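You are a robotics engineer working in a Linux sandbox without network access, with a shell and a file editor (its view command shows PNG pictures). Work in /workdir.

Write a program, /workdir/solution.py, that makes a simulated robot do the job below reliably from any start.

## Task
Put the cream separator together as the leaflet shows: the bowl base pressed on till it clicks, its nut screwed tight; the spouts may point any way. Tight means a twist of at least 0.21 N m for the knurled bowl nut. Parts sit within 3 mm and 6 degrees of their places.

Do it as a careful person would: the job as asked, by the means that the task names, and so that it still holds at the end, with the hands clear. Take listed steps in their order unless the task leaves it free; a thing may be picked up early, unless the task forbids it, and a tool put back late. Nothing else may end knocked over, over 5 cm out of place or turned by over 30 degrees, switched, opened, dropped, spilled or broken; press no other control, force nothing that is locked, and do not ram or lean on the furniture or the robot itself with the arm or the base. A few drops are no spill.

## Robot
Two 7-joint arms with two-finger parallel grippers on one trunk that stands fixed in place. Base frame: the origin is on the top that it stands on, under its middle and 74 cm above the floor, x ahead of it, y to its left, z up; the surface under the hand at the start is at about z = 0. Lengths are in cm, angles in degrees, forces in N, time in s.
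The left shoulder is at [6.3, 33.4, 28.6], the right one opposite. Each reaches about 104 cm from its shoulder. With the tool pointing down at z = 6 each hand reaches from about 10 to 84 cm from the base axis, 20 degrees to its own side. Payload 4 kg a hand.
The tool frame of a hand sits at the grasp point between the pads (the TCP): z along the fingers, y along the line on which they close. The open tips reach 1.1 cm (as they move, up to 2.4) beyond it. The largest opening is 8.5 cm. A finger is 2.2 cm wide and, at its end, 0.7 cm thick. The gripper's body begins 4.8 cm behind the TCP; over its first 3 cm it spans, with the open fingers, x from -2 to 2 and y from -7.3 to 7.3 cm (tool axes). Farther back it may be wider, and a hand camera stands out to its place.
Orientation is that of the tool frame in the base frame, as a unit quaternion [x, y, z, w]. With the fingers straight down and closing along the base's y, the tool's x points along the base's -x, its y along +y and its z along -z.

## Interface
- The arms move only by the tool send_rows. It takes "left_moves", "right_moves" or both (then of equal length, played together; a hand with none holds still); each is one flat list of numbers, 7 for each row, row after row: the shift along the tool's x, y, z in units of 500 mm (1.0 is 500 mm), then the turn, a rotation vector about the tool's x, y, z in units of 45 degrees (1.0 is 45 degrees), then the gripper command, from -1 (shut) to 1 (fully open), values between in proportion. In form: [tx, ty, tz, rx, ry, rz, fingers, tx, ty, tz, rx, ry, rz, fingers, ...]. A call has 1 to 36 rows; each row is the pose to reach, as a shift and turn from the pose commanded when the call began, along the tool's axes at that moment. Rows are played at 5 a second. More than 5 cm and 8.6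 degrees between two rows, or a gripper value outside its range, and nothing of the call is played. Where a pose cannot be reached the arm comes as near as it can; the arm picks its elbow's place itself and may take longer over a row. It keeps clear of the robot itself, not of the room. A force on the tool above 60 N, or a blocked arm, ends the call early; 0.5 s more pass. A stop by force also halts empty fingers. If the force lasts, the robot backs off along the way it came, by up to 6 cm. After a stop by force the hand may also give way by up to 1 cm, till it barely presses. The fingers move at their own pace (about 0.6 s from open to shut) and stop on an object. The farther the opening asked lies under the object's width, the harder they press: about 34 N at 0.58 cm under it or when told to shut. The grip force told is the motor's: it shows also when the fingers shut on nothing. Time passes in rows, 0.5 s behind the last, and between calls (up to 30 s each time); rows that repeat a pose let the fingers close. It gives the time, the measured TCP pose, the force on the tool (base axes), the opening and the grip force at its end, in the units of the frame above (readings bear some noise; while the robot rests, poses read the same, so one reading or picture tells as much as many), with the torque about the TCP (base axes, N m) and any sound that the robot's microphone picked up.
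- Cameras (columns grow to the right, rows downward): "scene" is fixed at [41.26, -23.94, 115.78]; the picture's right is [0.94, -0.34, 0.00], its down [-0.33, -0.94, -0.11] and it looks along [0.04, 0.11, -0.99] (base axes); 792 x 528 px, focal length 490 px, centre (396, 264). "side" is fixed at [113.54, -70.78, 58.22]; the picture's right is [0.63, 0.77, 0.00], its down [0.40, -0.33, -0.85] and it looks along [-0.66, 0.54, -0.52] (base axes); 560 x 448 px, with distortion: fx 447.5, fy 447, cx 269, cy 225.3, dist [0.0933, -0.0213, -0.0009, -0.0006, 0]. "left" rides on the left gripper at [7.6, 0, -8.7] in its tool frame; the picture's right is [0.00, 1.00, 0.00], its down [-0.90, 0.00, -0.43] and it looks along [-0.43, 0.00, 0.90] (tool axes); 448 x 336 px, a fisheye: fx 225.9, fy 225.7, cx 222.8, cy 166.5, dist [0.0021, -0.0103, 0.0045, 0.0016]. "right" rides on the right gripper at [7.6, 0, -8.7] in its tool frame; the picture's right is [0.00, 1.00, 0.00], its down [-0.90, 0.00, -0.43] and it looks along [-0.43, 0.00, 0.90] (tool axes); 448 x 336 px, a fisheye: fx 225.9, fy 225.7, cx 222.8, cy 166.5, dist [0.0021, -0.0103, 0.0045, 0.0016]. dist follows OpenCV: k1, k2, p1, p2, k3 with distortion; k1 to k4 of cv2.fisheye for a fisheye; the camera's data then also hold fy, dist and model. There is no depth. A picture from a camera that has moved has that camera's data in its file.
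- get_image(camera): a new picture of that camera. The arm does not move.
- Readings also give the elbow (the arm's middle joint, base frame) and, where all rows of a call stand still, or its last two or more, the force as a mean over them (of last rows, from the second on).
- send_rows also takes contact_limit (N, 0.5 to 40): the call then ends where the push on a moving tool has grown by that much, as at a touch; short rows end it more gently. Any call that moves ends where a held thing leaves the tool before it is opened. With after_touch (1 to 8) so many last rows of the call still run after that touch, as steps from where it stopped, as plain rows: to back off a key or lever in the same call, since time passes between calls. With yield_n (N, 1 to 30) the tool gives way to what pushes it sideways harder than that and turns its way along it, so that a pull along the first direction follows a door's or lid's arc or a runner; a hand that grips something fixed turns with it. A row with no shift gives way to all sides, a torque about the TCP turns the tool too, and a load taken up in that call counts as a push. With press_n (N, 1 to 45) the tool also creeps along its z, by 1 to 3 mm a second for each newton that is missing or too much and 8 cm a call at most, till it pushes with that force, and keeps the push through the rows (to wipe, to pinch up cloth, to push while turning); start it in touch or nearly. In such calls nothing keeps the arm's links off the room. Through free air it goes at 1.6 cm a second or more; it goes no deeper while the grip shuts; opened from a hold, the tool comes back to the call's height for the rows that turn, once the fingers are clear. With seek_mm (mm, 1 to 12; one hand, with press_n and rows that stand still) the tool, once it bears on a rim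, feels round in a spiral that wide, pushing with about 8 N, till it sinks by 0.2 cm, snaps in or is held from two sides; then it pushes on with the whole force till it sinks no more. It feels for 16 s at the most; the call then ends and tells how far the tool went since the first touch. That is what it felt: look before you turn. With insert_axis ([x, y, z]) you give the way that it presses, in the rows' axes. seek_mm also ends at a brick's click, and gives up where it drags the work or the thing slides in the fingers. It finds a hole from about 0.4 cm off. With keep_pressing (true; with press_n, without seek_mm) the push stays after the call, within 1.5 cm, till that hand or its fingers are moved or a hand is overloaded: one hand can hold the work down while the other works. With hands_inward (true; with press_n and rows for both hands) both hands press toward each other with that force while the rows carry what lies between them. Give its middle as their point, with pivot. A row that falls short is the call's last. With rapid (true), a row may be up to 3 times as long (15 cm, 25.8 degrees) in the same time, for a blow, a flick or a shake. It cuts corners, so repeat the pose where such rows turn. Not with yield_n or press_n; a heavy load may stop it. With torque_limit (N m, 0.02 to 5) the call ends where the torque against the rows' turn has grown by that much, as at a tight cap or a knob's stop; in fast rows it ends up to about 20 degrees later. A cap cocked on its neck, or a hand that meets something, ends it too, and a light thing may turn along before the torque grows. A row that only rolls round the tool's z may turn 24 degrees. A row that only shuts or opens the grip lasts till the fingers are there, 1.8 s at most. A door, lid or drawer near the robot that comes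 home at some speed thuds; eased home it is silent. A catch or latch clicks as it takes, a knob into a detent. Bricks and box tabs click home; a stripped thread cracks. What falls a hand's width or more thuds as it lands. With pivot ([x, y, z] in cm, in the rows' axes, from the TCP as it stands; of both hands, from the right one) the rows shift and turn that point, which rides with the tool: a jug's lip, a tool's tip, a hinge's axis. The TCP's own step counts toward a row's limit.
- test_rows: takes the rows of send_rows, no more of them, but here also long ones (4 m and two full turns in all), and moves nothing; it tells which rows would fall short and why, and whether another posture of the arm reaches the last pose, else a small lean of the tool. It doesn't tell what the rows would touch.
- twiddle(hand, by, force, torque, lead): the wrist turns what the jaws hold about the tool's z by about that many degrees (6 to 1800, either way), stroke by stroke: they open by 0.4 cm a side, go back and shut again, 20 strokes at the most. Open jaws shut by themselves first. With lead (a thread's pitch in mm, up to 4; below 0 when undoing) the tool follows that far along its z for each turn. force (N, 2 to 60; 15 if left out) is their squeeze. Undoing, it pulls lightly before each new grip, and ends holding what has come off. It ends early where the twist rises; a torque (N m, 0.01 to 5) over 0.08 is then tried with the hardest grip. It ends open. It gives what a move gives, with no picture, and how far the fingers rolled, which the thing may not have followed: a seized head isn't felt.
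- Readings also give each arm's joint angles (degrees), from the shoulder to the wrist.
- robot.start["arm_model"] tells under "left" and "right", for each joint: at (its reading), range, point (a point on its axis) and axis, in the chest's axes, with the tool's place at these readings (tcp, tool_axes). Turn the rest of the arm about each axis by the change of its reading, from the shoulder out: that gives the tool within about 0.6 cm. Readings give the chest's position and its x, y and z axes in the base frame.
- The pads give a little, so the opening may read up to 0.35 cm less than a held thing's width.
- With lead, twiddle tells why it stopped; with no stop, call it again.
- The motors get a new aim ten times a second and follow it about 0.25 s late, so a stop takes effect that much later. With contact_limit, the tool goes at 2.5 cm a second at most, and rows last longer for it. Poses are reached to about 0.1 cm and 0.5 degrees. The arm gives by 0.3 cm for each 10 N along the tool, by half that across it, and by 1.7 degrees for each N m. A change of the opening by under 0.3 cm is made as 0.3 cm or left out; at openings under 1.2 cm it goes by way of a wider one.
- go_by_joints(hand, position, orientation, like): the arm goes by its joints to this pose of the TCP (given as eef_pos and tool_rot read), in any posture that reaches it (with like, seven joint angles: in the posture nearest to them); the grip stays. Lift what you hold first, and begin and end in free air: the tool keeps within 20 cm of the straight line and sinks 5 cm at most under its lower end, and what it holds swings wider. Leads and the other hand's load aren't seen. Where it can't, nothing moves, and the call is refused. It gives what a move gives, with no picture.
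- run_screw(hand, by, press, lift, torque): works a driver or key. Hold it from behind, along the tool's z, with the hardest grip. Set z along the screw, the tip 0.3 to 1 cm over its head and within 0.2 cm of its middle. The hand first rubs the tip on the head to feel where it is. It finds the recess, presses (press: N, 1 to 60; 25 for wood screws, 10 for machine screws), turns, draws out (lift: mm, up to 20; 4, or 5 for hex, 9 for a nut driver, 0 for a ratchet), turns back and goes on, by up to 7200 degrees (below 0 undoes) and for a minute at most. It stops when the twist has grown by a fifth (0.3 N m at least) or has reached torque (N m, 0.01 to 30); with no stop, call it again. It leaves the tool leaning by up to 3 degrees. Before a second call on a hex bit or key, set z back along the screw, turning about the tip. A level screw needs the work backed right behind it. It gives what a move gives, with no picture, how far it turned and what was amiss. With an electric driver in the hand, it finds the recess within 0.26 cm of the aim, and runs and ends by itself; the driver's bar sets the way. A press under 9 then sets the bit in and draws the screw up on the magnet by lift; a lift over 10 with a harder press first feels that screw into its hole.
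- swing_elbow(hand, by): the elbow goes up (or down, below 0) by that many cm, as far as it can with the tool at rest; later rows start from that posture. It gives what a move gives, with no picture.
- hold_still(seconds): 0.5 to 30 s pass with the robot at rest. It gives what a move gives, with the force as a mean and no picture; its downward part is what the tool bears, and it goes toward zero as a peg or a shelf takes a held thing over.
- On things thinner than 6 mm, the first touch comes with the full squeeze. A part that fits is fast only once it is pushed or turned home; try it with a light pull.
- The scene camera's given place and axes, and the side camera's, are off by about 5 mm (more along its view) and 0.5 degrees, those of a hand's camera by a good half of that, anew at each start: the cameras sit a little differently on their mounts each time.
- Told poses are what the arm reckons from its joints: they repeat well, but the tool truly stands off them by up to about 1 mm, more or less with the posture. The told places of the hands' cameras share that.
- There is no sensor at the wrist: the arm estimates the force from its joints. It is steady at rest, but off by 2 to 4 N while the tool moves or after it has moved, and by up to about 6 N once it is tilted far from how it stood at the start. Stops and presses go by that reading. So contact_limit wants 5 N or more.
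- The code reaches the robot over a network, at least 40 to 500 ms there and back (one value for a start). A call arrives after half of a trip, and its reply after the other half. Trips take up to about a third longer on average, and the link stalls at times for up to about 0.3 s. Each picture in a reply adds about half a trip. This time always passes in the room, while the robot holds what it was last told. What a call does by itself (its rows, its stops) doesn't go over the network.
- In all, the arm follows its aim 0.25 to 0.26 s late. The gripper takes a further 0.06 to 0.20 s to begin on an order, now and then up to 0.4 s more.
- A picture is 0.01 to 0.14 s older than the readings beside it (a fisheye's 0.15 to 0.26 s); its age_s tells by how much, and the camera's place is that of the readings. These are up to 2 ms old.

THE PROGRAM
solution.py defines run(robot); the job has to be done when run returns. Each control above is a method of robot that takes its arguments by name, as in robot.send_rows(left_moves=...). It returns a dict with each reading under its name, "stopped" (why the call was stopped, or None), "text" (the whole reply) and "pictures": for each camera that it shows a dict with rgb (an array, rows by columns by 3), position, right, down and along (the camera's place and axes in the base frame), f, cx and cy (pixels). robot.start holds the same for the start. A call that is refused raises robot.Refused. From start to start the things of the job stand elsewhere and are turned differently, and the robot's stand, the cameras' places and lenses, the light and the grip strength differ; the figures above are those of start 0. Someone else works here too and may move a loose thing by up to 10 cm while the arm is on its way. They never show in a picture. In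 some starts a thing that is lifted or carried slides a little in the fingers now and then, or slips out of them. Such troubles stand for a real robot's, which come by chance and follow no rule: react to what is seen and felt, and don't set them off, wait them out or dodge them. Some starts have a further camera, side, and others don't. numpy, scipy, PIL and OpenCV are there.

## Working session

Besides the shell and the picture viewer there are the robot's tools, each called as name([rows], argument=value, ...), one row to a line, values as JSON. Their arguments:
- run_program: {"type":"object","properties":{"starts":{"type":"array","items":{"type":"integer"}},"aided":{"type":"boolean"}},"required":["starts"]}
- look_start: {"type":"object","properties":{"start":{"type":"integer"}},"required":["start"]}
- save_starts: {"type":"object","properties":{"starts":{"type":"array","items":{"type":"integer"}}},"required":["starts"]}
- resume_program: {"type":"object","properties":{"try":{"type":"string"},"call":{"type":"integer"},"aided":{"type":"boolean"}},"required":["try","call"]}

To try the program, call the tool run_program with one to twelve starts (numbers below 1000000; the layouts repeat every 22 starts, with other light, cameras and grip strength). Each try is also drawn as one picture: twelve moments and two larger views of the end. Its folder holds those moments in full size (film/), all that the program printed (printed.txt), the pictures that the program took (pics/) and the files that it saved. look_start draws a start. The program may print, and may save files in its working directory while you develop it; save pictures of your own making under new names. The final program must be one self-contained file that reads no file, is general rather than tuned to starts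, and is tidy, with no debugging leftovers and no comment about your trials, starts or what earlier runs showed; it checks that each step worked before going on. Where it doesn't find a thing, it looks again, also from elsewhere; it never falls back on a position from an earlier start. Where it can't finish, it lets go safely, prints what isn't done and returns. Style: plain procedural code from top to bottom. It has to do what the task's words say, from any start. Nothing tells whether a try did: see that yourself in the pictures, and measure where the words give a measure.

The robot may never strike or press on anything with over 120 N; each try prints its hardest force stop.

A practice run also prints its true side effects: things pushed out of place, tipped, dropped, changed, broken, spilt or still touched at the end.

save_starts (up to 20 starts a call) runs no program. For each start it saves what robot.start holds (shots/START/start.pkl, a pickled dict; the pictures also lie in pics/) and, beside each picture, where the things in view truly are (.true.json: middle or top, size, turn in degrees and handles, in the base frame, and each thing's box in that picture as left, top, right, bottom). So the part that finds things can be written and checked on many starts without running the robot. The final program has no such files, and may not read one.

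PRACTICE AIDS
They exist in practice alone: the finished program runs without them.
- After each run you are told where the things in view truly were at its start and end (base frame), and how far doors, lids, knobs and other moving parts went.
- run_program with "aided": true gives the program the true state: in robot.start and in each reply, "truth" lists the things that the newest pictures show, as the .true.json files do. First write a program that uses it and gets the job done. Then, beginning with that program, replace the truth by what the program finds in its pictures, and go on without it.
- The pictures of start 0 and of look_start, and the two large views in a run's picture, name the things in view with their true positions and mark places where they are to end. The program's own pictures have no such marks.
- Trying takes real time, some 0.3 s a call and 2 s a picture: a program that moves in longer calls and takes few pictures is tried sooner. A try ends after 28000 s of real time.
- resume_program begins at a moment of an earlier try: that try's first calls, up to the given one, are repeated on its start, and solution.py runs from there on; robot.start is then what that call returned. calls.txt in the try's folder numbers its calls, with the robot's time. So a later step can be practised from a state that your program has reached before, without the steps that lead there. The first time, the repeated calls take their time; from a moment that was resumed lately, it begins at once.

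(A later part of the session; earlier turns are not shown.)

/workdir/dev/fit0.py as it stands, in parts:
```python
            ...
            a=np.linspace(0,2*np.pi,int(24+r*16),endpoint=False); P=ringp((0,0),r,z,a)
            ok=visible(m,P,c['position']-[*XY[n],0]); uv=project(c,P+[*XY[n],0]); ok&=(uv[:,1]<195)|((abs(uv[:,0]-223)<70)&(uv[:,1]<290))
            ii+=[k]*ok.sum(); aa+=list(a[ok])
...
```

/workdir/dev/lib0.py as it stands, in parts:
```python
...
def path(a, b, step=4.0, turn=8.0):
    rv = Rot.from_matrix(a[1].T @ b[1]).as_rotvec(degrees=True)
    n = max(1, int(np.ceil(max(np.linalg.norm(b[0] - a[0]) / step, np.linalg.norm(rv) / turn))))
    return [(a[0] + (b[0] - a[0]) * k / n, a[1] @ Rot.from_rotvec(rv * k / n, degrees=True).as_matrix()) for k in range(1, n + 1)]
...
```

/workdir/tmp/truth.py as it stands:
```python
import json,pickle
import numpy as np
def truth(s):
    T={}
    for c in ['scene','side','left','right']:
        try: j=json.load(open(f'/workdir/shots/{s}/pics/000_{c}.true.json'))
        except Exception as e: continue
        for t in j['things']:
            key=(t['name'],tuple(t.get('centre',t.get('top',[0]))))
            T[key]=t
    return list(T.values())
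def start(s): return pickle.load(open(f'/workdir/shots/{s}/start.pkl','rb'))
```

View /workdir/tmp/c.png

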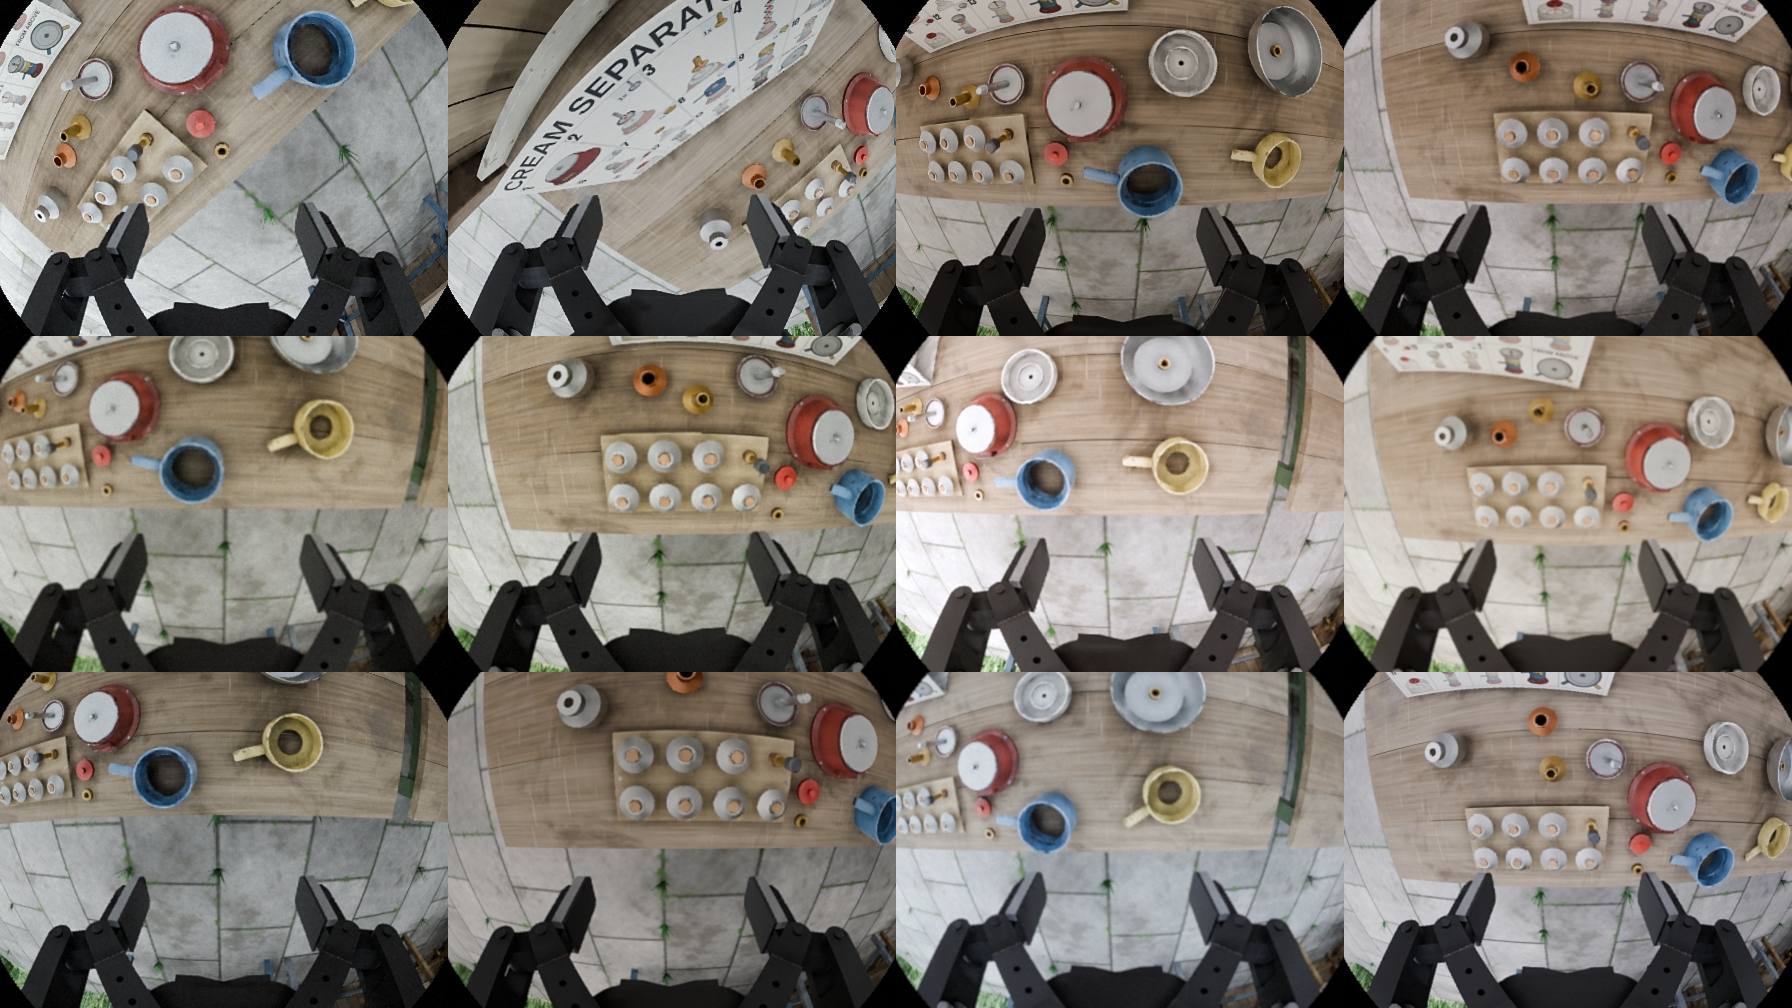

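```bash
cd /workdir; cat > dev/p1_head.py <<'E'
"""Assemble the cream separator in the leaflet's order. Lengths in cm, angles in degrees.

Every part is a solid of revolution. Its pose is a pair (foot, axis): the middle of its
underside and the unit vector along which it stands.
"""
import cv2
import numpy as np
from scipy import ndimage
from scipy.optimize import least_squares
from scipy.spatial.transform import Rotation

UP = np.array([0.0, 0.0, 1.0])
HANDS = ("left", "right")

# outline: half the cross-section as (radius, height); rings: the edges that show in a
# picture, the plainest from above first; paint: (radius, height, colour) on the surface.
SHAPES = {
    "housing": dict(
        outline=[(0, 0), (7.6, 0), (7.6, .6), (6.8, .6), (5.6, 5.6), (5.13, 5.6), (5.13, 6),
                 (.8, 6), (.8, 6.3), (.4, 6.3), (.4, 7.2), (0, 7.2)],
        rings=[(5.13, 5.97), (7.6, .6), (.8, 6.2)],
        paint=[(2.5, 6, "steel"), (4.5, 6, "steel"), (6.2, 3.1, "red"), (7.1, .6, "red")]),
    "base": dict(
        outline=[(0, 0), (3.8, 0), (3.8, 1.65), (3.53, 1.65), (3.53, 1.25), (.6, 1.25),
                 (.6, 10.1), (0, 10.2)],
        rings=[(3.83, 1.65), (3.11, 1.28), (3.53, 1.62), (.58, 1.15), (.55, 10.08)],
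        paint=[(1.5, 1.25, "steel"), (2.5, 1.25, "steel"), (3.3, 1.28, "gasket")]),
    "distributor": dict(
        outline=[(.68, 1.2), (2.3, 0), (2.6, 0), (2.6, .33), (1.15, 1.4), (.95, 1.4), (.95, 6),
                 (.68, 6)],
        rings=[(2.59, .33), (.68, 6.05), (.95, 5.97)],
        paint=[(1.6, 1.07, "brass"), (2.2, .63, "brass"), (.95, 3.5, "brass"), (.2, 6, "dark")]),
    "disc": dict(
        outline=[(1.07, 1.6), (2.55, 0), (2.8, 0), (2.8, .32), (1.39, 1.72), (1.39, 1.93),
                 (1.07, 1.93)],
        rings=[(2.81, .32), (1.07, 1.93), (1.39, 1.93)],
        paint=[(1.8, 1.31, "steel"), (2.4, .72, "steel")]),
    "necked disc": dict(
        outline=[(1.03, 1.6), (2.55, 0), (2.8, 0), (2.8, .35), (1.28, 1.75), (1.28, 3.4),
                 (1.03, 3.4)],
        rings=[(2.8, .35), (1.02, 3.45), (1.3, 1.74), (1.26, 3.37)],
        paint=[(1.7, 1.36, "copper"), (2.4, .72, "copper")]),
    "hood": dict(
        outline=[(.71, 7.3), (1.5, 7.3), (1.5, 5.8), (3.1, 4.1), (3.1, 0), (3.4, 0), (3.4, 4.18),
                 (1.79, 6), (1.79, 7.8), (.71, 7.8)],
        rings=[(3.41, 4.18), (.72, 7.83), (1.79, 7.75), (1.79, 6), (3.4, .05)],
        paint=[(1.25, 7.8, "steel"), (2.4, 5.31, "steel"), (3, 4.63, "steel"), (.2, 7.8, "dark")]),
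    "nut": dict(
        outline=[(.68, 0), (1.35, 0), (1.35, 1.2), (.68, 1.2)],
        rings=[(1.33, 1.16), (.69, 1.23), (1.36, .06)],
        paint=[(1.02, 1.2, "brass"), (.2, 1.2, "dark")]),
    "skim spout": dict(
        outline=[(5.2, 0), (5.6, 0), (5.6, 7.4), (5.2, 7.4), (5.2, 4.7), (4, 4.95), (4, 4.35),
                 (5.2, 4.2)],
        rings=[(5.62, 7.37), (5.18, 7.32), (4.03, 4.37), (5.6, .05)],
        paint=[(5.4, 7.4, "blue"), (4.6, 4.83, "blue"), (5.6, 3, "blue")]),
    "cream spout": dict(
        outline=[(2.62, .8), (4.8, .6), (4.8, 0), (5.1, 0), (5.1, .55), (5.62, .55), (5.62, 4.8),
                 (5.2, 4.8), (5.2, 1.05), (2.62, 1.1)],
        rings=[(5.63, 4.75), (2.63, 1.1), (5.18, 4.7), (5.63, .55)],
        paint=[(3.2, 1.09, "yellow"), (4.4, 1.07, "yellow"), (5.4, 4.8, "yellow")]),
    "float chamber": dict(
        outline=[(.35, 0), (5.1, 0), (5.1, .55), (5.62, .55), (5.62, 3.4), (5.2, 3.4), (5.2, .82),
                 (2.92, .82), (2.92, 1.45), (2.6, 1.45), (2.6, .82), (.35, .82)],
        rings=[(5.63, 3.35), (2.94, 1.45), (.37, .8), (5.18, 3.3), (5.63, .55)],
        paint=[(1.6, .82, "steel"), (4, .82, "steel"), (5.4, 3.4, "steel")]),
    "float": dict(
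        outline=[(0, 0), (2.2, 0), (2.4, .25), (2.4, 1.15), (.68, 1.36), (.68, 2.3), (0, 2.3)],
        rings=[(2.41, 1.15), (.68, 2.28), (.68, 1.37), (2.39, .25)],
        paint=[(.3, 2.3, "red"), (1.2, 1.3, "red"), (2, 1.2, "red")]),
    "tank": dict(
        outline=[(.62, 0), (5.1, 0), (5.1, .55), (6, .55), (7.5, 3.4), (8.25, 7.1), (7.95, 7.1),
                 (7.2, 3.5), (5.7, .88), (1.2, .88), (1.2, 2), (.62, 2)],
        rings=[(8.25, 7.03), (1.21, 1.98), (.64, 1.98), (1.2, .88), (5.7, .88)],
        paint=[(.92, 2, "brass"), (3, .88, "steel"), (5, .88, "steel"), (7.55, 5.2, "steel")]),
    "tap plug": dict(
        outline=[(0, 0), (.5, 0), (.5, 1.15), (1.02, 1.15), (1.02, 1.65), (.58, 2), (.58, 5.47),
                 (1.07, 5.47), (1.07, 7.05), (.8, 7.33), (0, 7.33)],
        rings=[(1.09, 7.06), (1.06, 5.47), (.8, 7.36), (1.01, 1.66), (.58, 2)],
        paint=[(.4, 7.33, "slate"), (1.07, 6.2, "slate"), (.58, 3, "brass"), (.58, 4.5, "brass")]),
}
RACK_HEIGHT = {"disc": 2.62, "tap plug": 1.4}

# Colours as stretches (from, to, width) in log(R/G), log(G/B), with grey at the origin.
WOOD = np.array([.115, .14])
COLOURS = {
    "wood": ((.11, .12), (.12, .21), .045),
    "steel": ((-.02, -.03), (.025, .04), .045),
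    "slate": ((-.04, -.07), (.02, .02), .05),
    "brass": ((.14, .34), (.36, 1.3), .07),
    "yellow": ((.11, .36), (.2, 1.1), .07),
    "copper": ((.36, .29), (.85, 1), .11),
    "red": ((.35, .05), (1.4, .35), .13),
    "gasket": ((.17, .01), (.8, .15), .08),
    "blue": ((-.16, -.11), (-1.2, -.6), .11),
}
E
cat > dev/p2_vision.py <<'E'


# ------------------------------------------------------------------ geometry

def unit(v):
    return v / np.maximum(np.linalg.norm(v, axis=-1, keepdims=True), 1e-9)


def heading(angle):
    return np.array([np.cos(np.radians(angle)), np.sin(np.radians(angle)), 0.0])


def bearing(v):
    return float(np.degrees(np.arctan2(v[1], v[0])))


def turn_by(vector):
    return Rotation.from_rotvec(vector, degrees=True).as_matrix()


def angle_between(a, b):
    return float(np.degrees(np.arccos(np.clip(a @ b, -1, 1))))


def frame_of(axis):
    side = unit(np.cross(axis, [0, 1, 0] if abs(axis[1]) < .9 else [1, 0, 0]))
    return np.column_stack([side, np.cross(axis, side), axis])


def circle(radius, height, count):
    a = np.arange(count) * 2 * np.pi / count
    return np.column_stack([radius * np.cos(a), radius * np.sin(a), np.full(count, float(height))])


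def size_of(kind):
    """The part's greatest radius and its height."""
    return np.max(SHAPES[kind]["outline"], axis=0)


def section_of(kind):
    """The cross-section as a mask of 50 cells to the cm, a little inside the true surface."""
    shape = SHAPES[kind]
    if "section" not in shape:
        mask = np.zeros((600, 500), np.uint8)
        cv2.fillPoly(mask, [np.round(np.array(shape["outline"]) * 50).astype(np.int32)], 1)
        whole = np.pad(np.hstack([mask[:, ::-1], mask]), ((4, 0), (0, 0)))
        shape["section"] = cv2.erode(whole, np.ones((7, 7), np.uint8))[4:, 500:] > 0
    return shape["section"]


def fingertip(gap):
    """How far the tips reach beyond the TCP at this opening."""
    return 2.4 - 5.7 + np.sqrt(5.7 ** 2 - (gap / 2 - .6) ** 2)


def box_points(low, high, step):
    spans = [np.linspace(a, b, int(np.ceil((b - a) / step)) + 1) for a, b in zip(low, high)]
    return np.stack(np.meshgrid(*spans, indexing="ij"), -1).reshape(-1, 3)


def gripper_boxes(gap):
    """Fingers, their links and the palm as boxes (low corner, high corner) in the tool frame."""
    tip, half = fingertip(gap), gap / 2
    boxes = [((-2, -6.5 - .1 * gap, -7.8), (2, 6.5 + .1 * gap, -4.8))]
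    for width, inner, outer, back, front in ((1.1, half, half + .75, tip - 2, tip),
                                             (1.1, half, half + 1.4, tip - 3.8, tip - 2),
                                             (1.6, half + .3, half + 2.6, tip - 5, tip - 3.8),
                                             (2, half * .4, 5 + .25 * gap, -4.8, tip - 5)):
        boxes.append(((-width, inner, back), (width, outer, front)))
        boxes.append(((-width, -outer, back), (width, -inner, front)))
    return boxes


# ------------------------------------------------------------------ pictures

def project(view, points):
    x, y, z = np.moveaxis((points - view["eye"]) @ view["axes"], -1, 0)
    k = view["dist"]
    if view["model"] == "fisheye":
        r = np.maximum(np.hypot(x, y), 1e-9)
        t = np.minimum(np.arctan2(r, z), 1.4)
        s = t * t
        scale = t * (1 + s * (k[0] + s * (k[1] + s * (k[2] + s * k[3])))) / r
        u, v = x * scale, y * scale
    else:
        a, b = x / np.maximum(z, 1e-3), y / np.maximum(z, 1e-3)
        s = np.minimum(a * a + b * b, 1.5)
        scale = 1 + s * (k[0] + s * (k[1] + s * k[4]))
        u = a * scale + 2 * k[2] * a * b + k[3] * (s + 2 * a * a)
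        v = b * scale + 2 * k[3] * a * b + k[2] * (s + 2 * b * b)
    return np.stack([view["cx"] + view["fx"] * u, view["cy"] + view["fy"] * v], -1)


def sample(image, pixels, method=cv2.INTER_LINEAR):
    grid = np.clip(pixels, -9, 2000).astype(np.float32).reshape(len(pixels), -1, 2)
    values = cv2.remap(image, grid[..., 0], grid[..., 1], method)
    return values.reshape(pixels.shape[:-1] + image.shape[2:])


def chroma_of(rgb):
    log = np.log(cv2.GaussianBlur(rgb.astype(np.float32), (0, 0), .6) + 8)
    return log[..., :2] - log[..., 1:], log.mean(-1)


def white_balance(rgb):
    """A camera's colour cast and the wood's brightness, from the grey and the wood it shows."""
    chroma, light = chroma_of(rgb)
    lit = (light > 4.1) & (light < 5.45)
    bins = np.arange(-.305, .45, .01)
    counts = np.histogram2d(*chroma[lit].T, bins=[bins, bins])[0]
    counts = np.sqrt(ndimage.gaussian_filter(counts, 1.5))
    both = (counts * ndimage.shift(counts, -WOOD / .01, order=1))[15:46, 15:46]
    cast = (np.array(np.unravel_index(np.argmax(both), both.shape)) - 15) * .01
    wooden = lit & (np.linalg.norm(chroma - cast - WOOD, axis=-1) < .05)
    return cast, float(np.median(light[wooden if wooden.any() else lit]))


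def slopes_of(image):
    return cv2.Scharr(image, cv2.CV_32F, 1, 0) / 32, cv2.Scharr(image, cv2.CV_32F, 0, 1) / 32


def edge_field(gx, gy, floor):
    """Edge direction as a doubled angle; its length is near 1 at a clear edge and 0 elsewhere."""
    xx, yy, xy = (gx * gx).sum(-1), (gy * gy).sum(-1), (gx * gy).sum(-1)
    return np.stack([xx - yy, 2 * xy], -1) / (xx + yy + floor * floor)[..., None]


def remount(view, mount):
    """Correct a view's place by the camera's error on its mount (shift, turn)."""
    view["eye"] = view["told eye"] + view["told axes"] @ mount[:3]
    view["axes"] = view["told axes"] @ turn_by(mount[3:])


def make_view(picture, balance, mount, tool=None, gap=None):
    axes = np.column_stack([picture["right"], picture["down"], picture["along"]])
    view = {"told eye": np.array(picture["position"], float),
            "told axes": Rotation.from_matrix(axes).as_matrix(),
            "model": picture.get("model"), "dist": picture.get("dist", np.zeros(5)),
            "fx": picture["f"], "fy": picture.get("fy", picture["f"]),
            "cx": picture["cx"], "cy": picture["cy"], "tool": tool, "maps": {}}
    remount(view, mount)
    cast, wood_light = balance
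    chroma, light = chroma_of(picture["rgb"])
    view["chroma"], view["light"] = chroma - cast.astype(np.float32), light - wood_light
    view["image"] = cv2.GaussianBlur(picture["rgb"].astype(np.float32), (0, 0), .55)
    view["image"] *= 140 / np.exp(wood_light)
    view["gx"], view["gy"] = slopes_of(view["image"])
    view["edges"] = edge_field(view["gx"], view["gy"], 9)

    rows, columns = np.indices(light.shape)
    inside = np.zeros(light.shape, bool)
    inside[3:-3, 3:-3] = True
    if view["model"] == "fisheye":
        inside &= np.hypot(columns - view["cx"], rows - view["cy"]) < view["fx"]
    gripper = np.zeros(light.shape, np.uint8)
    if tool is not None:
        for low, high in gripper_boxes(gap):
            pixels = project(view, tool[0] + box_points(low, high, 1.5) @ tool[1].T)
            cv2.fillConvexPoly(gripper, cv2.convexHull(np.round(pixels).astype(np.int32)), 1)
        gripper = cv2.dilate(gripper, np.ones((7, 7), np.uint8))
    view["inside"] = inside.astype(np.float32)
    view["free"] = (inside & (gripper == 0)).astype(np.float32)
    return view


def colour_map(view, colour):
    """How well each pixel has this colour, from 0 to 1."""
    if colour not in view["maps"]:
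        if colour == "dark":
            match = np.clip((-view["light"] - .3) / .4, 0, 1)
        else:
            start, end, width = COLOURS[colour]
            offset, span = view["chroma"] - start, np.subtract(end, start)
            share = np.clip(offset @ span / (span @ span), 0, 1)[..., None]
            miss = np.linalg.norm(offset - share * span, axis=-1)
            match = np.exp(-.5 * (miss / (width * (1 + share[..., 0] * (span @ span > .1)))) ** 4)
            if colour == "steel":
                match *= np.clip((view["light"] + .9) / .3, 0, 1)
            if colour == "slate":
                match *= np.clip((.3 - view["light"]) / .15, 0, 1)
        view["maps"][colour] = match.astype(np.float32)
    return view["maps"][colour]


def in_sight(view, points, solids):
    """Which points lie in the picture, hidden neither by the gripper nor by these solids."""
    pixels = project(view, points)
    seen = sample(view["free"], pixels) > .99
    if view["tool"] is not None:
        before_fingers = (points - view["tool"][0]) @ view["tool"][1] - (1.3, 0, 0)
        near = (before_fingers[:, 0] > 0) & (before_fingers[:, 2] < 2)
        seen |= near & (sample(view["inside"], pixels) > .99)
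    steps = np.arange(.1, 13, .1)[None, :, None]
    rays = points[:, None] + unit(view["eye"] - points)[:, None] * steps
    for kind, (foot, axis) in solids:
        height = (rays - foot) @ axis
        radius = np.sqrt(np.maximum(((rays - foot) ** 2).sum(-1) - height ** 2, 0))
        cells = np.clip(height * 50 + .5, 0, 599), np.clip(radius * 50 + .5, 0, 499)
        seen &= ~section_of(kind)[cells[0].astype(int), cells[1].astype(int)].any(1)
    return seen


def visible_edges(view, kind, pose, others=()):
    """Points on the part's rings and side contours, with tangents, in the part's frame."""
    foot, axis = pose
    frame = frame_of(axis)
    eye = (view["eye"] - foot) @ frame
    points, tangents = [], []
    for radius, height in SHAPES[kind]["rings"]:
        ring = circle(radius, height, int(16 + 14 * radius))
        points.append(ring)
        tangents.append(unit(np.cross(UP, ring)))
    outline = np.array(SHAPES[kind]["outline"], float)
    for (r0, z0), (r1, z1) in zip(outline, outline[1:]):
        if z1 - z0 < .9 or r1 == 0:
            continue
        cosine = (r0 + (r1 - r0) / (z1 - z0) * (eye[2] - z0)) / max(np.hypot(*eye[:2]), 1e-6)
        if abs(cosine) < .9:
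            for side in (-1, 1):
                out = heading(bearing(eye) + side * np.degrees(np.arccos(cosine)))
                low, high = r0 * out + z0 * UP, r1 * out + z1 * UP
                shares = np.linspace(0, 1, int(3 * (z1 - z0)) + 2)[1:-1, None]
                points.append(low + shares * (high - low))
                tangents.append(np.tile(unit(high - low), (len(shares), 1)))
    points, tangents = np.vstack(points), np.vstack(tangents)
    seen = in_sight(view, foot + points @ frame.T, [(kind, pose), *others])
    return points[seen], tangents[seen]


def pixels_and_normals(view, points, tangents):
    pixels = project(view, points)
    along = unit(project(view, points + .02 * tangents) - pixels)
    return pixels, np.stack([along[..., 1], -along[..., 0]], -1)


def edge_agreement(view, pixels, normals):
    field = sample(view["edges"], pixels)
    x, y = normals[..., 0], normals[..., 1]
    return field[..., 0] * (x * x - y * y) + field[..., 1] * 2 * x * y


def nearest_edges(view, pixels, normals, reach):
    """For each pixel the offset along its normal to the best edge, and that edge's weight."""
    steps = np.arange(-reach - .25, reach + .3, .25)
    line = pixels[:, None] + normals[:, None] * steps[None, :, None]
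    gx, gy = (sample(view[name], line, cv2.INTER_CUBIC) for name in ("gx", "gy"))
    across = np.linalg.norm(gx * normals[:, None, :1] + gy * normals[:, None, 1:], axis=-1)
    peaks = (across[:, 1:-1] > across[:, :-2]) & (across[:, 1:-1] >= across[:, 2:])
    best = np.argmax(peaks * across[:, 1:-1] * np.exp(-.5 * (steps[1:-1] / reach) ** 2), 1) + 1
    index = np.arange(len(pixels))
    before, top, after = (across[index, best + k] for k in (-1, 0, 1))
    offsets = steps[best] + .125 * (before - after) / np.minimum(before - 2 * top + after, -1e-6)
    offsets = np.where(peaks.any(1), offsets, 0)
    agreement = edge_agreement(view, line[index, best], normals)
    return offsets, np.where(peaks.any(1), np.clip(agreement, 0, 1), 0)


def moved(pose, change, axes, pivot):
    """The pose shifted and turned (change: six numbers along axes) about a point on its axis."""
    foot, axis = pose
    new_axis = turn_by(axes @ change[3:]) @ axis
    return foot + pivot * (axis - new_axis) + axes @ change[:3], new_axis


def fit_pose(view, kind, pose, freedom, axes=np.eye(3), pivot=0.0, others=()):
    """Pull the part's edges onto the picture's; freedom is how far each of six numbers may go."""
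    freedom = np.asarray(freedom, float)
    change = np.zeros(6)
    for reach in (2.5, 1.75, 1.25, 1.25):
        now = moved(pose, change, axes, pivot)
        points, tangents = visible_edges(view, kind, now, others)
        if len(points) < 12:
            break
        frame = frame_of(now[1])
        arms, centre = (points - pivot * UP) @ frame.T, now[0] + pivot * now[1]
        pixels, normals = pixels_and_normals(view, centre + arms, tangents @ frame.T)
        offsets, weights = nearest_edges(view, pixels, normals, reach)
        motions = [*axes.T, *(np.radians(np.cross(line, arms)) for line in axes.T)]
        slope = np.column_stack([((project(view, centre + arms + .01 * motion) - pixels)
                                  * normals).sum(-1) / .01 for motion in motions]) * freedom
        step = np.zeros(6)
        for _ in range(6):
            trust = weights / (1 + ((offsets - slope @ step) / (.35 * reach)) ** 2)
            step = np.linalg.solve(slope.T @ (slope * trust[:, None]) + np.eye(6),
                                   slope.T @ (trust * offsets) - change / np.maximum(freedom, 1e-9))
        change += step * freedom
    return moved(pose, change, axes, pivot)


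def match_of(view, kind, pose, others=()):
    """How well the picture shows the part at this pose, by edges and colours, from 0 to 1."""
    foot, axis = pose
    frame = frame_of(axis)
    points, tangents = visible_edges(view, kind, pose, others)
    if len(points) < 20:
        return 0.0
    pixels, normals = pixels_and_normals(view, foot + points @ frame.T, tangents @ frame.T)
    offsets, weights = nearest_edges(view, pixels, normals, 1.5)
    edges = np.mean(weights * np.exp(-.5 * (offsets / .9) ** 2))
    shares = {}
    for radius, height, colour in SHAPES[kind]["paint"]:
        spots = foot + circle(radius, height, 20) @ frame.T
        seen = in_sight(view, spots, [(kind, pose), *others])
        if seen.sum() > 3:
            match = sample(colour_map(view, colour), project(view, spots[seen]))
            shares.setdefault(colour, []).extend(match)
    if not shares:
        return 0.0
    colours = [np.mean(match) for match in shares.values()]
    return float(np.sqrt(edges * (np.mean(colours) + min(colours)) / 2))


def search_pose(view, kind, pose, spans, freedom, axes=np.eye(3), pivot=0.0, others=()):
    """The best pose within spans (six pairs: how far, in what steps) of this one, and its match."""
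    points, tangents = visible_edges(view, kind, pose, others)
    if len(points) < 20:
        return pose, 0.0
    thin = slice(None, None, 1 + len(points) // 120)
    frame = frame_of(pose[1])
    arms, tangents = (points[thin] - pivot * UP) @ frame.T, tangents[thin] @ frame.T
    ranges = [np.arange(-int(far / step), int(far / step) + 1) * step for far, step in spans]
    changes = np.stack(np.meshgrid(*ranges, indexing="ij"), -1)
    flat = changes.reshape(-1, 6)
    turns = turn_by(flat[:, 3:] @ axes.T).transpose(0, 2, 1)
    centres = pose[0] + pivot * pose[1] + flat[:, :3] @ axes.T
    pixels, normals = pixels_and_normals(view, centres[:, None] + arms @ turns, tangents @ turns)
    scores = edge_agreement(view, pixels, normals).mean(1).reshape(changes.shape[:-1])
    peaks = np.flatnonzero(scores == ndimage.maximum_filter(scores, 3))
    results = []
    for peak in peaks[np.argsort(-scores.ravel()[peaks])[:3]]:
        start = moved(pose, flat[peak], axes, pivot)
        fitted = fit_pose(view, kind, start, freedom, axes, pivot, others)
        results.append((fitted, match_of(view, kind, fitted, others)))
    return max(results, key=lambda result: result[1])


def plan_view(view, area, cell, height):
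    """Where the cells of a level grid at this height lie in the picture."""
    key = (area, cell, round(height * 2) / 2)
    if key not in view["maps"]:
        x, y = np.arange(area[0], area[1], cell), np.arange(area[2], area[3], cell)
        grid = np.stack(np.broadcast_arrays(x[:, None], y[None, :], key[2]), -1)
        view["maps"][key] = project(view, grid).astype(np.float32)
    return view["maps"][key]


def ring_kernel(radius, cell):
    """A ring-shaped weight, and the doubled angle of its normal, on a grid."""
    half = int(radius / cell) + 2
    x, y = np.indices((2 * half + 1, 2 * half + 1)) - half
    weight = np.clip(1 - abs(np.hypot(x, y) - radius / cell), 0, 1)
    angle = 2 * np.arctan2(x, y)
    return weight / weight.sum(), np.cos(angle), np.sin(angle)


def find_standing(view, kind, area, level, cell=.25, count=4):
    """Parts of this kind standing at this level within area (x0, x1, y0, y1), as (pose, match)."""
    shape, edges, colours = SHAPES[kind], 0, 0
    for radius, height in shape["rings"][:2]:
        flat = sample(view["image"], plan_view(view, area, cell, level + height))
        field = edge_field(*slopes_of(cv2.GaussianBlur(flat, (0, 0), .7)), 30 * cell)
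        weight, cosine, sine = ring_kernel(radius, cell)
        edges += (cv2.filter2D(field[..., 0], -1, weight * cosine)
                  + cv2.filter2D(field[..., 1], -1, weight * sine)) / 2
    for radius, height, colour in shape["paint"]:
        flat = sample(colour_map(view, colour), plan_view(view, area, cell, level + height))
        colours += cv2.filter2D(flat, -1, ring_kernel(radius, cell)[0]) / len(shape["paint"])
    scores = np.maximum(edges, 0) * colours
    peaks = np.argwhere((scores == ndimage.maximum_filter(scores, int(2.5 / cell))) & (scores > .06))
    found = []
    for i, j in peaks[np.argsort(-scores[tuple(peaks.T)])[:count]]:
        foot = np.array([area[0] + i * cell, area[2] + j * cell, level])
        pose = fit_pose(view, kind, (foot, UP), (1, 1, 0, 0, 0, 0))
        found.append((pose, match_of(view, kind, pose)))
    return sorted(found, key=lambda result: -result[1])
E
cat > dev/test_det.py <<'E'
import sys,time; sys.path.insert(0,'/workdir/tmp')
from truth import *
exec(open('/workdir/dev/p1_head.py').read()+open('/workdir/dev/p2_vision.py').read())
np.set_printoptions(suppress=True,precision=2,linewidth=200)
NM={'bowl distributor':'distributor','bowl disc':'disc','necked disc':'necked disc','bowl hood':'hood','skim milk spout':'skim spout','cream spout':'cream spout','float chamber':'float chamber','milk float':'float','milk tank':'tank','tap plug':'tap plug'}
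def truepos(s):
    out={}
    for t in truth(s):
        xy=np.array(t['centre'][:2])
        if 'spout' in t['name']: a2=np.radians(t['yaw']); xy=xy-3.15*np.array([np.cos(a2),np.sin(a2)])
        out.setdefault(NM[t['name']],[]).append(xy)
    return out
def startview(st,cam):
    pic=st['pictures'][cam]; bal=white_balance(pic['rgb'])
    tool=(np.array(st[cam+'_eef_pos']),Rotation.from_quat(st[cam+'_tool_rot']).as_matrix()) if cam in HANDS else None
    return make_view(pic,bal,np.zeros(6),tool,8.5),bal
if __name__=='__main__':
  res=[]
  for s in range(int(sys.argv[1]),int(sys.argv[2])):
    st=start(s); TP=truepos(s); t0=time.time()
    for cam in ('scene','left','right'):
        v,bal=startview(st,cam)
        for kind in SHAPES:
            f=find_standing(v,kind,(0,95,-95,95),RACK_HEIGHT.get(kind,0),count=10 if kind=='disc' else 4)
            for pose,m in f: res.append((s,cam,kind,pose[0],m,min([np.linalg.norm(pose[0][:2]-q) for q in TP[kind]]) if kind in TP else -1))
    print(s,bal,time.time()-t0,flush=True)
  pickle.dump(res,open(f'/workdir/tmp/det_{sys.argv[1]}.pkl','wb'))
E
export OMP_NUM_THREADS=1 OPENBLAS_NUM_THREADS=1; (python3 dev/test_det.py 0 20 > tmp/a.txt 2>&1 & python3 dev/test_det.py 20 40 >tmp/b.txt 2>&1; wait); head -5 tmp/a.txt
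cat > dev/rep_det.py <<'E'
import pickle,numpy as np
np.set_printoptions(suppress=True,precision=2,linewidth=200)
res=pickle.load(open('/workdir/tmp/det_0.pkl','rb'))+pickle.load(open('/workdir/tmp/det_20.pkl','rb'))
for kind in dict.fromkeys(r[2] for r in res):
  for grp in (('scene',),('left','right')):
    R=[r for r in res if r[2]==kind and r[1] in grp]
    if R[0][5]<0:
        b=[sorted([r[4] for r in R if r[0]==s and r[1]==c]+[0,0])[::-1][:2] for s in range(40) for c in grp]; b=np.array(b)
        print('%-14s %-6s'%(kind,grp[0]),'best',np.percentile(b[:,0],[0,10,25,50,90]),'second',np.percentile(b[:,1],[50,90,100]))
        continue
    g=np.array([r[4] for r in R if r[5]<2.8]); f=np.array([r[4] for r in R if r[5]>=2.8]+[0])
    print('%-14s %-6s'%(kind,grp[0]),'good n',len(g),np.percentile(g,[0,10,25,50,90]),'false',np.sort(f)[::-1][:6],'err',np.percentile([r[5] for r in R if r[5]<2.8],[50,95]))
E
python3 dev/rep_det.py
```

```text
0 (array([-0.02,  0.  ]), 4.831630706787109) 8.656465530395508
1 (array([0.03, 0.01]), 4.908689022064209) 8.683931589126587
2 (array([0.01, 0.02]), 4.845288276672363) 8.011004447937012
3 (array([-0.01,  0.04]), 5.012671947479248) 8.295168161392212
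4 (array([-0.01, -0.01]), 4.80413818359375) 8.312623500823975
housing        scene  best [0.3  0.71 0.75 0.76 0.8 ] second [0.31 0.34 0.39]
housing        left   best [0.64 0.7  0.72 0.75 0.79] second [0.29 0.32 0.38]
base           scene  best [0.29 0.62 0.7  0.8  0.87] second [0.29 0.31 0.32]
base           left   best [0.27 0.35 0.57 0.68 0.75] second [0.3  0.36 0.64]
distributor    scene  good n 48 [0.38 0.41 0.7  0.77 0.82] false [0.6  0.6  0.57 0.56 0.51 0.51] err [1.08 2.07]
distributor    left   good n 91 [0.   0.19 0.51 0.67 0.77] false [0.72 0.64 0.63 0.59 0.56 0.52] err [0.47 2.25]
disc           scene  good n 275 [0.68 0.79 0.82 0.84 0.88] false [0.72 0.69 0.69 0.69 0.68 0.68] err [0.86 1.8 ]
disc           left   good n 471 [0.   0.68 0.72 0.75 0.79] false [0.9  0.81 0.8  0.74 0.71 0.68] err [0.41 0.87]
necked disc    scene  good n 66 [0.2  0.25 0.27 0.57 0.82] false [0.35 0.32 0.32 0.29 0.29 0.29] err [1.51 2.68]
necked disc    left   good n 114 [0.   0.   0.   0.48 0.78] false [0.47 0.3  0.3  0.29 0.29 0.28] err [0.7  2.68]
hood           scene  good n 31 [0.27 0.82 0.84 0.85 0.88] false [0.53 0.48 0.48 0.48 0.48 0.47] err [1.04 1.82]
hood           left   good n 48 [0.36 0.56 0.73 0.81 0.86] false [0.63 0.63 0.6  0.57 0.57 0.56] err [0.34 0.81]
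nut            scene  best [0.5  0.62 0.68 0.81 0.89] second [0.57 0.66 0.82]
nut            left   best [0.36 0.4  0.5  0.64 0.78] second [0.48 0.67 0.73]
skim spout     scene  good n 39 [0.64 0.83 0.85 0.87 0.9 ] false [0.4  0.32 0.31 0.3  0.3  0.3 ] err [0.81 1.91]
skim spout     left   good n 76 [0.6  0.68 0.71 0.75 0.83] false [0.5  0.45 0.44 0.41 0.41 0.41] err [0.35 0.94]
cream spout    scene  good n 39 [0.24 0.5  0.69 0.73 0.77] false [0.28 0.25 0.23 0.21 0.  ] err [0.96 1.97]
cream spout    left   good n 66 [0.25 0.43 0.53 0.65 0.71] false [0.52 0.49 0.49 0.47 0.47 0.41] err [0.53 2.52]
float chamber  scene  good n 41 [0.53 0.72 0.86 0.89 0.93] false [0.62 0.61 0.61 0.6  0.6  0.6 ] err [0.92 2.03]
float chamber  left   good n 65 [0.   0.   0.58 0.82 0.88] false [0.64 0.59 0.59 0.59 0.59 0.58] err [0.51 2.56]
float          scene  good n 41 [0.39 0.78 0.79 0.83 0.86] false [0.53 0.51 0.5  0.5  0.5  0.5 ] err [0.9  1.82]
float          left   good n 97 [0.35 0.53 0.6  0.73 0.79] false [0.49 0.48 0.48 0.47 0.47 0.46] err [0.51 1.73]
tank           scene  good n 27 [0.25 0.3  0.46 0.61 0.79] false [0.47 0.46 0.45 0.44 0.44 0.44] err [1.14 2.15]
tank           left   good n 25 [0.   0.   0.45 0.54 0.7 ] false [0.56 0.54 0.48 0.48 0.46 0.43] err [0.39 1.08]
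tap plug       scene  good n 40 [0.45 0.51 0.6  0.64 0.68] false [0.57 0.55 0.5  0.49 0.48 0.44] err [0.88 1.88]
tap plug       left   good n 79 [0.25 0.43 0.47 0.57 0.64] false [0.46 0.45 0.44 0.41 0.37 0.27] err [0.47 1.24]
```

```bash
cd /workdir; python3 - <<'E'
s=open('dev/p1_head.py').read()
s=s.replace('''}
RACK_HEIGHT''','''    "pipe": dict(outline=[(0, 0), (1.5, 0), (1.5, 6.8), (0, 6.8)]),
    "post": dict(outline=[(0, 0), (7, 0), (7, 39), (0, 39)]),
}
PIPE_HEIGHT = {"skim spout": 5.3, "cream spout": 2}
RACK_HEIGHT''')
s+='''
# width: what the jaws hold; tips: the fingertips' height over the part's foot; wall: the radius
# at which a wide part is held by its wall; seat: the foot's height in the finished separator;
# entry: the foot's height where the part first meets a close fit.
PARTS = {
    "base": dict(width=1.2, tips=5.5, seat=6.3, entry=7.2),
    "distributor": dict(width=1.9, tips=3.4, seat=7.5, entry=15.5),
    "disc": dict(width=5.6, tips=-.45, seat=7.9, entry=15),
    "necked disc": dict(width=2.55, tips=1.95, seat=10.7, entry=15),
    "hood": dict(width=3.6, tips=6.25, seat=7.55, entry=13.5),
    "nut": dict(width=2.7, tips=.3, seat=15.35, entry=16.5),
    "skim spout": dict(width=.4, tips=5.4, wall=5.4, seat=5.6, entry=8),
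    "cream spout": dict(width=.4, tips=2.2, wall=5.4, seat=12.45, entry=13.5),
    "float chamber": dict(width=.4, tips=1.2, wall=5.4, seat=16.7, entry=17.3),
    "float": dict(width=1.35, tips=1.55, seat=17.5, entry=18.2),
    "tank": dict(width=2.4, tips=1.12, seat=19.55, entry=20.2),
    "tap plug": dict(width=2.15, tips=5.3, seat=20.4, entry=21.6),
}
DISCS, DISC_PITCH = 7, .4
CAMERA = np.array([7.6, 0, -8.7])
FULL_OPENING = 8.5
'''
open('dev/p1_head.py','w').write(s)
s=open('dev/test_det.py').read()
s=s.replace("for kind in SHAPES:","for kind in ['housing',*PARTS]:")
open('dev/test_det.py','w').write(s)
E
cat > dev/p3_motion.py <<'E'


# ------------------------------------------------------------------ moving the arms
# A stance is the TCP's x, y, z, then the bearing of the camera's side of the hand, the lean
# of the fingers toward that side and their roll across it.

def stance(position, yaw, lean=0.0, roll=0.0):
    return np.array([*position, yaw, lean, roll], float)


def raised(pose, by):
    return pose + (0, 0, by, 0, 0, 0)


def at_height(pose, z):
    return raised(pose, z - pose[2])


def tool_axes(pose):
    level = np.column_stack([heading(pose[3]), heading(pose[3] - 90), -UP])
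    return level @ turn_by([0, pose[4], 0]) @ turn_by([pose[5], 0, 0])


def shoulder_of(job, hand):
    return np.add(job["arms"][hand]["point"][1], job["reading"]["chest position"])


def outward(job, hand, position):
    return bearing(position[:3] - shoulder_of(job, hand))


def gap_of(job, hand):
    return job["reading"][hand + "_finger_gap"]


def measured(job, hand):
    """The hand's stance as read, its bearing counted the way that the wrist is wound."""
    reading = job["reading"]
    position = np.array(reading[hand + "_eef_pos"], float)
    axes = Rotation.from_quat(reading[hand + "_tool_rot"]).as_matrix()
    yaw, lean, roll = Rotation.from_matrix(axes * (1, -1, -1)).as_euler("ZYX", degrees=True)
    wrist = reading[hand + "_joint angles"][6] * (1 if hand == "right" else -1)
    yaw += 360 * round((outward(job, hand, position) + wrist - yaw) / 360)
    return stance(position, yaw, -lean, roll)


def reach_margin(job, hand, pose):
    """How far (cm) the wrist is from the inner and outer ends of the arm's reach."""
    arm = job["arms"][hand]
    shoulder, elbow, wrist = (np.array(arm["point"][k]) for k in (1, 3, 5))
    full = np.linalg.norm(elbow - shoulder) + np.linalg.norm(wrist - elbow)
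    point = pose[:3] - tool_axes(pose)[:, 2] * np.linalg.norm(wrist - arm["tcp"])
    offset = point - shoulder_of(job, hand)
    twist = 140 - abs(pose[3] - bearing(offset))
    return min(full - 1.5 - np.linalg.norm(offset), np.hypot(*offset[:2]) - 25, twist / 4)


def note(job, reading):
    job["reading"] = reading
    return reading["stopped"]


def rows_from(start, poses, gap):
    axes = tool_axes(start)
    grip = float(np.clip(2 * gap / FULL_OPENING - 1, -1, 1))
    rows = []
    for pose in poses:
        turn = Rotation.from_matrix(axes.T @ tool_axes(pose)).as_rotvec(degrees=True)
        rows += [*((pose[:3] - start[:3]) @ axes / 50), *(turn / 45), grip]
    return [float(number) for number in rows]


def path_between(start, end, step):
    """Stances from start to end, at most step cm apart, easing in and out."""
    turn = np.abs(end[3:] - start[3:]).sum()
    length = max(np.linalg.norm(end[:3] - start[:3]) / step, turn / 8)
    if length < .01:
        return []
    if length <= 2:
        paces = np.ones(int(np.ceil(length)))
    else:
        paces = np.r_[.5, np.ones(int(np.ceil(length - 1))), .5]
    return [start + (end - start) * share for share in np.cumsum(paces) / paces.sum()]


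def move(job, hand, *waypoints, step=4.0, rest=0, **options):
    """Move through the waypoints. Gives why the hand stopped short, or None."""
    poses, last = [], job["aim"][hand]
    for waypoint in waypoints:
        poses += path_between(last, waypoint, step)
        last = waypoint
    poses += [last] * max(rest, not poses)
    while poses:
        start = job["aim"][hand]
        count = min(36, len(poses))
        while abs(poses[count - 1][3] - start[3]) > 160:
            count -= 1
        rows = rows_from(start, poses[:count], job["opening"][hand])
        stopped = note(job, job["robot"].send_rows(**{hand + "_moves": rows}, **options))
        job["aim"][hand], poses = poses[count - 1], poses[count:]
        now = measured(job, hand)
        miss = np.abs(now - job["aim"][hand])
        astray = miss[:3].max() > .8 or miss[3:].max() > 3
        if stopped or astray or "press_n" in options:
            job["aim"][hand] = now
            return stopped or (None if "press_n" in options else "fell short")
    return None


def settle(job, hand, target):
    """Take out what is left between the hand's reading and the target."""
    for _ in range(3):
        now = measured(job, hand)
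        if np.linalg.norm((now - target)[:2]) < .035 and np.abs(now - target)[3:].max() < .35:
            break
        job["aim"][hand] = now
        move(job, hand, target, rest=1)


def set_opening(job, hand, gap):
    job["opening"][hand] = gap
    return move(job, hand, rest=2)


def take_view(job, camera):
    reading = job["robot"].get_image(camera=camera)
    note(job, reading)
    return view_from(job, camera, reading["pictures"][camera])


def view_from(job, camera, picture):
    if camera not in job["balance"]:
        job["balance"][camera] = white_balance(picture["rgb"])
    mount = job["mount"].get(camera, np.zeros(6))
    if camera not in HANDS:
        return make_view(picture, job["balance"][camera], mount)
    now = measured(job, camera)
    return make_view(picture, job["balance"][camera], mount, (now[:3], tool_axes(now)),
                     gap_of(job, camera))


# ------------------------------------------------------------------ keeping clear of things

def distance_table(kind):
    """Distance to the part over radius 0..20 and height -15..40, 10 cells to the cm."""
    shape = SHAPES[kind]
    if "distance" not in shape:
        mask = np.ones((550, 200), np.uint8)
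        cv2.fillPoly(mask, [np.round((np.array(shape["outline"]) + (0, 15)) * 10).astype(np.int32)], 0)
        shape["distance"] = ndimage.distance_transform_edt(mask) / 10
    return shape["distance"]


def clearance(points, solids):
    least = 10.0
    for kind, (foot, axis) in solids:
        height = (points - foot) @ axis
        radius = np.sqrt(np.maximum(((points - foot) ** 2).sum(-1) - height ** 2, 0))
        cells = np.clip(height * 10 + 150.5, 0, 549), np.clip(radius * 10 + .5, 0, 199)
        least = min(least, distance_table(kind)[cells[0].astype(int), cells[1].astype(int)].min())
    return least


def hand_points(pose, gap):
    """Points on the gripper, its camera and the wrist at this stance."""
    boxes = [*gripper_boxes(gap), ((3, -2.5, -12), (10, 2.5, -6.5))]
    points = [box_points(low, high, 1.5) for low, high in boxes]
    points += [circle(4.8, z, 14) for z in np.arange(-34, -7, 2.0)]
    return pose[:3] + np.vstack(points) @ tool_axes(pose).T


def solids_of(thing):
    solids = [(thing["kind"], thing["pose"])]
    if "pipe" in thing:
        way = heading(thing["pipe"])
        solids.append(("pipe", (thing["pose"][0] + 5.4 * way + PIPE_HEIGHT[thing["kind"]] * UP, way)))
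    return solids


def obstacles(job, but=None):
    things = [thing for thing in job["stack"] + job["loose"] if thing is not but]
    posts = [np.zeros(3)] + [shoulder_of(job, hand) * (1, 1, 0) for hand in HANDS]
    return [solid for thing in things for solid in solids_of(thing)] + [("post", (p, UP)) for p in posts]


def safe_lift(job, cloud, start, end, but=None, margin=1.5):
    """How far these points, given at start, must rise to pass level to end over everything."""
    shares = np.linspace(0, 1, int(np.linalg.norm((end - start)[:2]) / 2) + 2)
    swept = []
    local = (cloud - start[:3]) @ tool_axes(start)
    for share in shares:
        pose = at_height(start + (end - start) * share, start[2])
        swept.append(pose[:3] + local @ tool_axes(pose).T)
    swept = np.vstack(swept)
    lift = -100.0
    for kind, (foot, axis) in obstacles(job, but):
        if kind == "post":
            continue
        radius, height = size_of(kind)
        if axis[2] > .9:
            rims = [(foot, r, foot[2] + z) for r, z in SHAPES[kind]["outline"]]
        else:
            rims = [(foot + axis * z, radius, foot[2] + axis[2] * z + radius) for z in (0, height / 2, height)]
        for centre, radius, top in rims:
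            near = np.hypot(*(swept - centre)[:, :2].T) < radius + margin
            if near.any():
                lift = max(lift, top + margin - swept[near, 2].min())
    return lift


def go_empty(job, hand, target, rest=1):
    """Bring the empty hand to the target, up and over whatever stands between."""
    start = job["aim"][hand]
    cloud = hand_points(start, max(gap_of(job, hand), job["opening"][hand]))[::3]
    level = start[2] + safe_lift(job, cloud, start, target)
    first, second = at_height(start, max(start[2], level)), at_height(target, max(target[2], level))
    return move(job, hand, first, second, target, rest=rest)
E
cat > dev/e2.py <<'E'
import pickle, time
np.set_printoptions(suppress=True, precision=2, linewidth=220)
def log(*a): print(*a, flush=True)
def instrument(job):
    global note, take_view
    note0, take0 = note, take_view
    job['n']=0; job['tag']=''
    def note(job, r):
        job['n']+=1
        s=note0(job, r)
        if not r['pictures']:
            h=job.get('hand','right')
            extra=[l for l in r['text'].split('\n') if not l.startswith(('left_','right_','time_s','chest','left joints','right joints'))]
            log('  #%d t=%.1f %s'%(job['n'],r['time_s'],h[0]), measured(job,h),'F',r[h+'_force'],'T',r[h+'_wrist_torque'],'gap',r[h+'_finger_gap'],r[h+'_gripper_force'],'J3 %d J7 %d'%(r[h+'_joint angles'][2],r[h+'_joint angles'][6]),s or '',extra or '')
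        return s
    def take_view(job, camera):
        r = job["robot"].get_image(camera=camera); note(job, r)
        v = view_from(job, camera, r["pictures"][camera])
        pickle.dump(dict(pic=r['pictures'][camera],tool=v['tool'],gap=gap_of(job,camera) if camera in HANDS else None,balance=job['balance'][camera],mount=job['mount'].get(camera,np.zeros(6)),truth=r.get('truth'),stack=job['stack'],loose=job['loose']),open('v%03d_%s_%s.pkl'%(job['n'],camera,job['tag'].replace(' ','')),'wb'))
        return v
def new_job(robot):
    job = dict(robot=robot, reading=robot.start, arms=robot.start['arm_model'], balance={}, mount={}, stack=[], loose=[])
    job['aim'] = {h: measured(job, h) for h in HANDS}
    job['opening'] = {h: FULL_OPENING for h in HANDS}
    return job
def look_stance(point, depth, yaw, lean=0.0, aside=.18):
    s = stance(point + depth * (UP + aside * heading(yaw)), yaw, lean)
    s[:3] -= tool_axes(s) @ CAMERA
    return s
def run(robot):
    job = new_job(robot); instrument(job)
    views=[view_from(job,c,robot.start['pictures'][c]) for c in HANDS]
    best=max((f for v in views for f in find_standing(v,'housing',(0,95,-95,95),0)),key=lambda f:f[1]); log(best)
    H=best[0][0]
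    job['stack'].append(dict(kind='housing',pose=best[0]))
    h='right'; job['hand']=h; job['tag']='cal'
    a=job['aim'][h]; log(job['aim'])
    az=outward(job,h,H)
    move(job,h,at_height(a,36))
    move(job,h,stance(H+[0,0,24],az))
    top=H+6*UP
    for yaw,z,over in [(0,20,0),(-110,20,0),(-110,14,0),(0,14,0),(110,14,0),(110,20,0),(90,16,1),(0,16,1),(-90,16,1),(0,26,1),(0,12,0)]:
        s=stance(H+[0,0,z]-over*5.5*heading(az+yaw),az+yaw)
        move(job,h,s,rest=1); take_view(job,h)
    # touch the plate at several openings
    for g in (0,2,5.6,8.5):
        job['opening'][h]=g
        s=stance(H+[0,0,10.]+(3*heading(az) if g<3 else 0),az)
        move(job,h,s,rest=3); job['tag']='gap'; take_view(job,h)
        log('touch',g)
        move(job,h,at_height(s,6+fingertip(g)-.5),step=.12,contact_limit=5)
        move(job,h,rest=4)
        move(job,h,raised(job['aim'][h],.1),rest=3)
        move(job,h,s)
    log('settling')
    for d in ([3,0,0],[0,3,0],[0,0,4],[-3,-3,0],[0,0,-3]):
        s=s+[*d,0,0,0]; log(s); move(job,h,s,rest=1); move(job,h,rest=3); settle(job,h,s)
    job['tag']='self'
    move(job,h,stance([45,-5,25],0))
    job['hand']='left'
    move(job,'left',stance([42,35,34],-90))
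    move(job,'left',stance([45,12,30],90,-45)) if 0 else None
    take_view(job,'side'); take_view(job,'scene')
E
cat dev/p1_head.py dev/p2_vision.py dev/p3_motion.py dev/e2.py > solution.py
```

```text
(no output)
```

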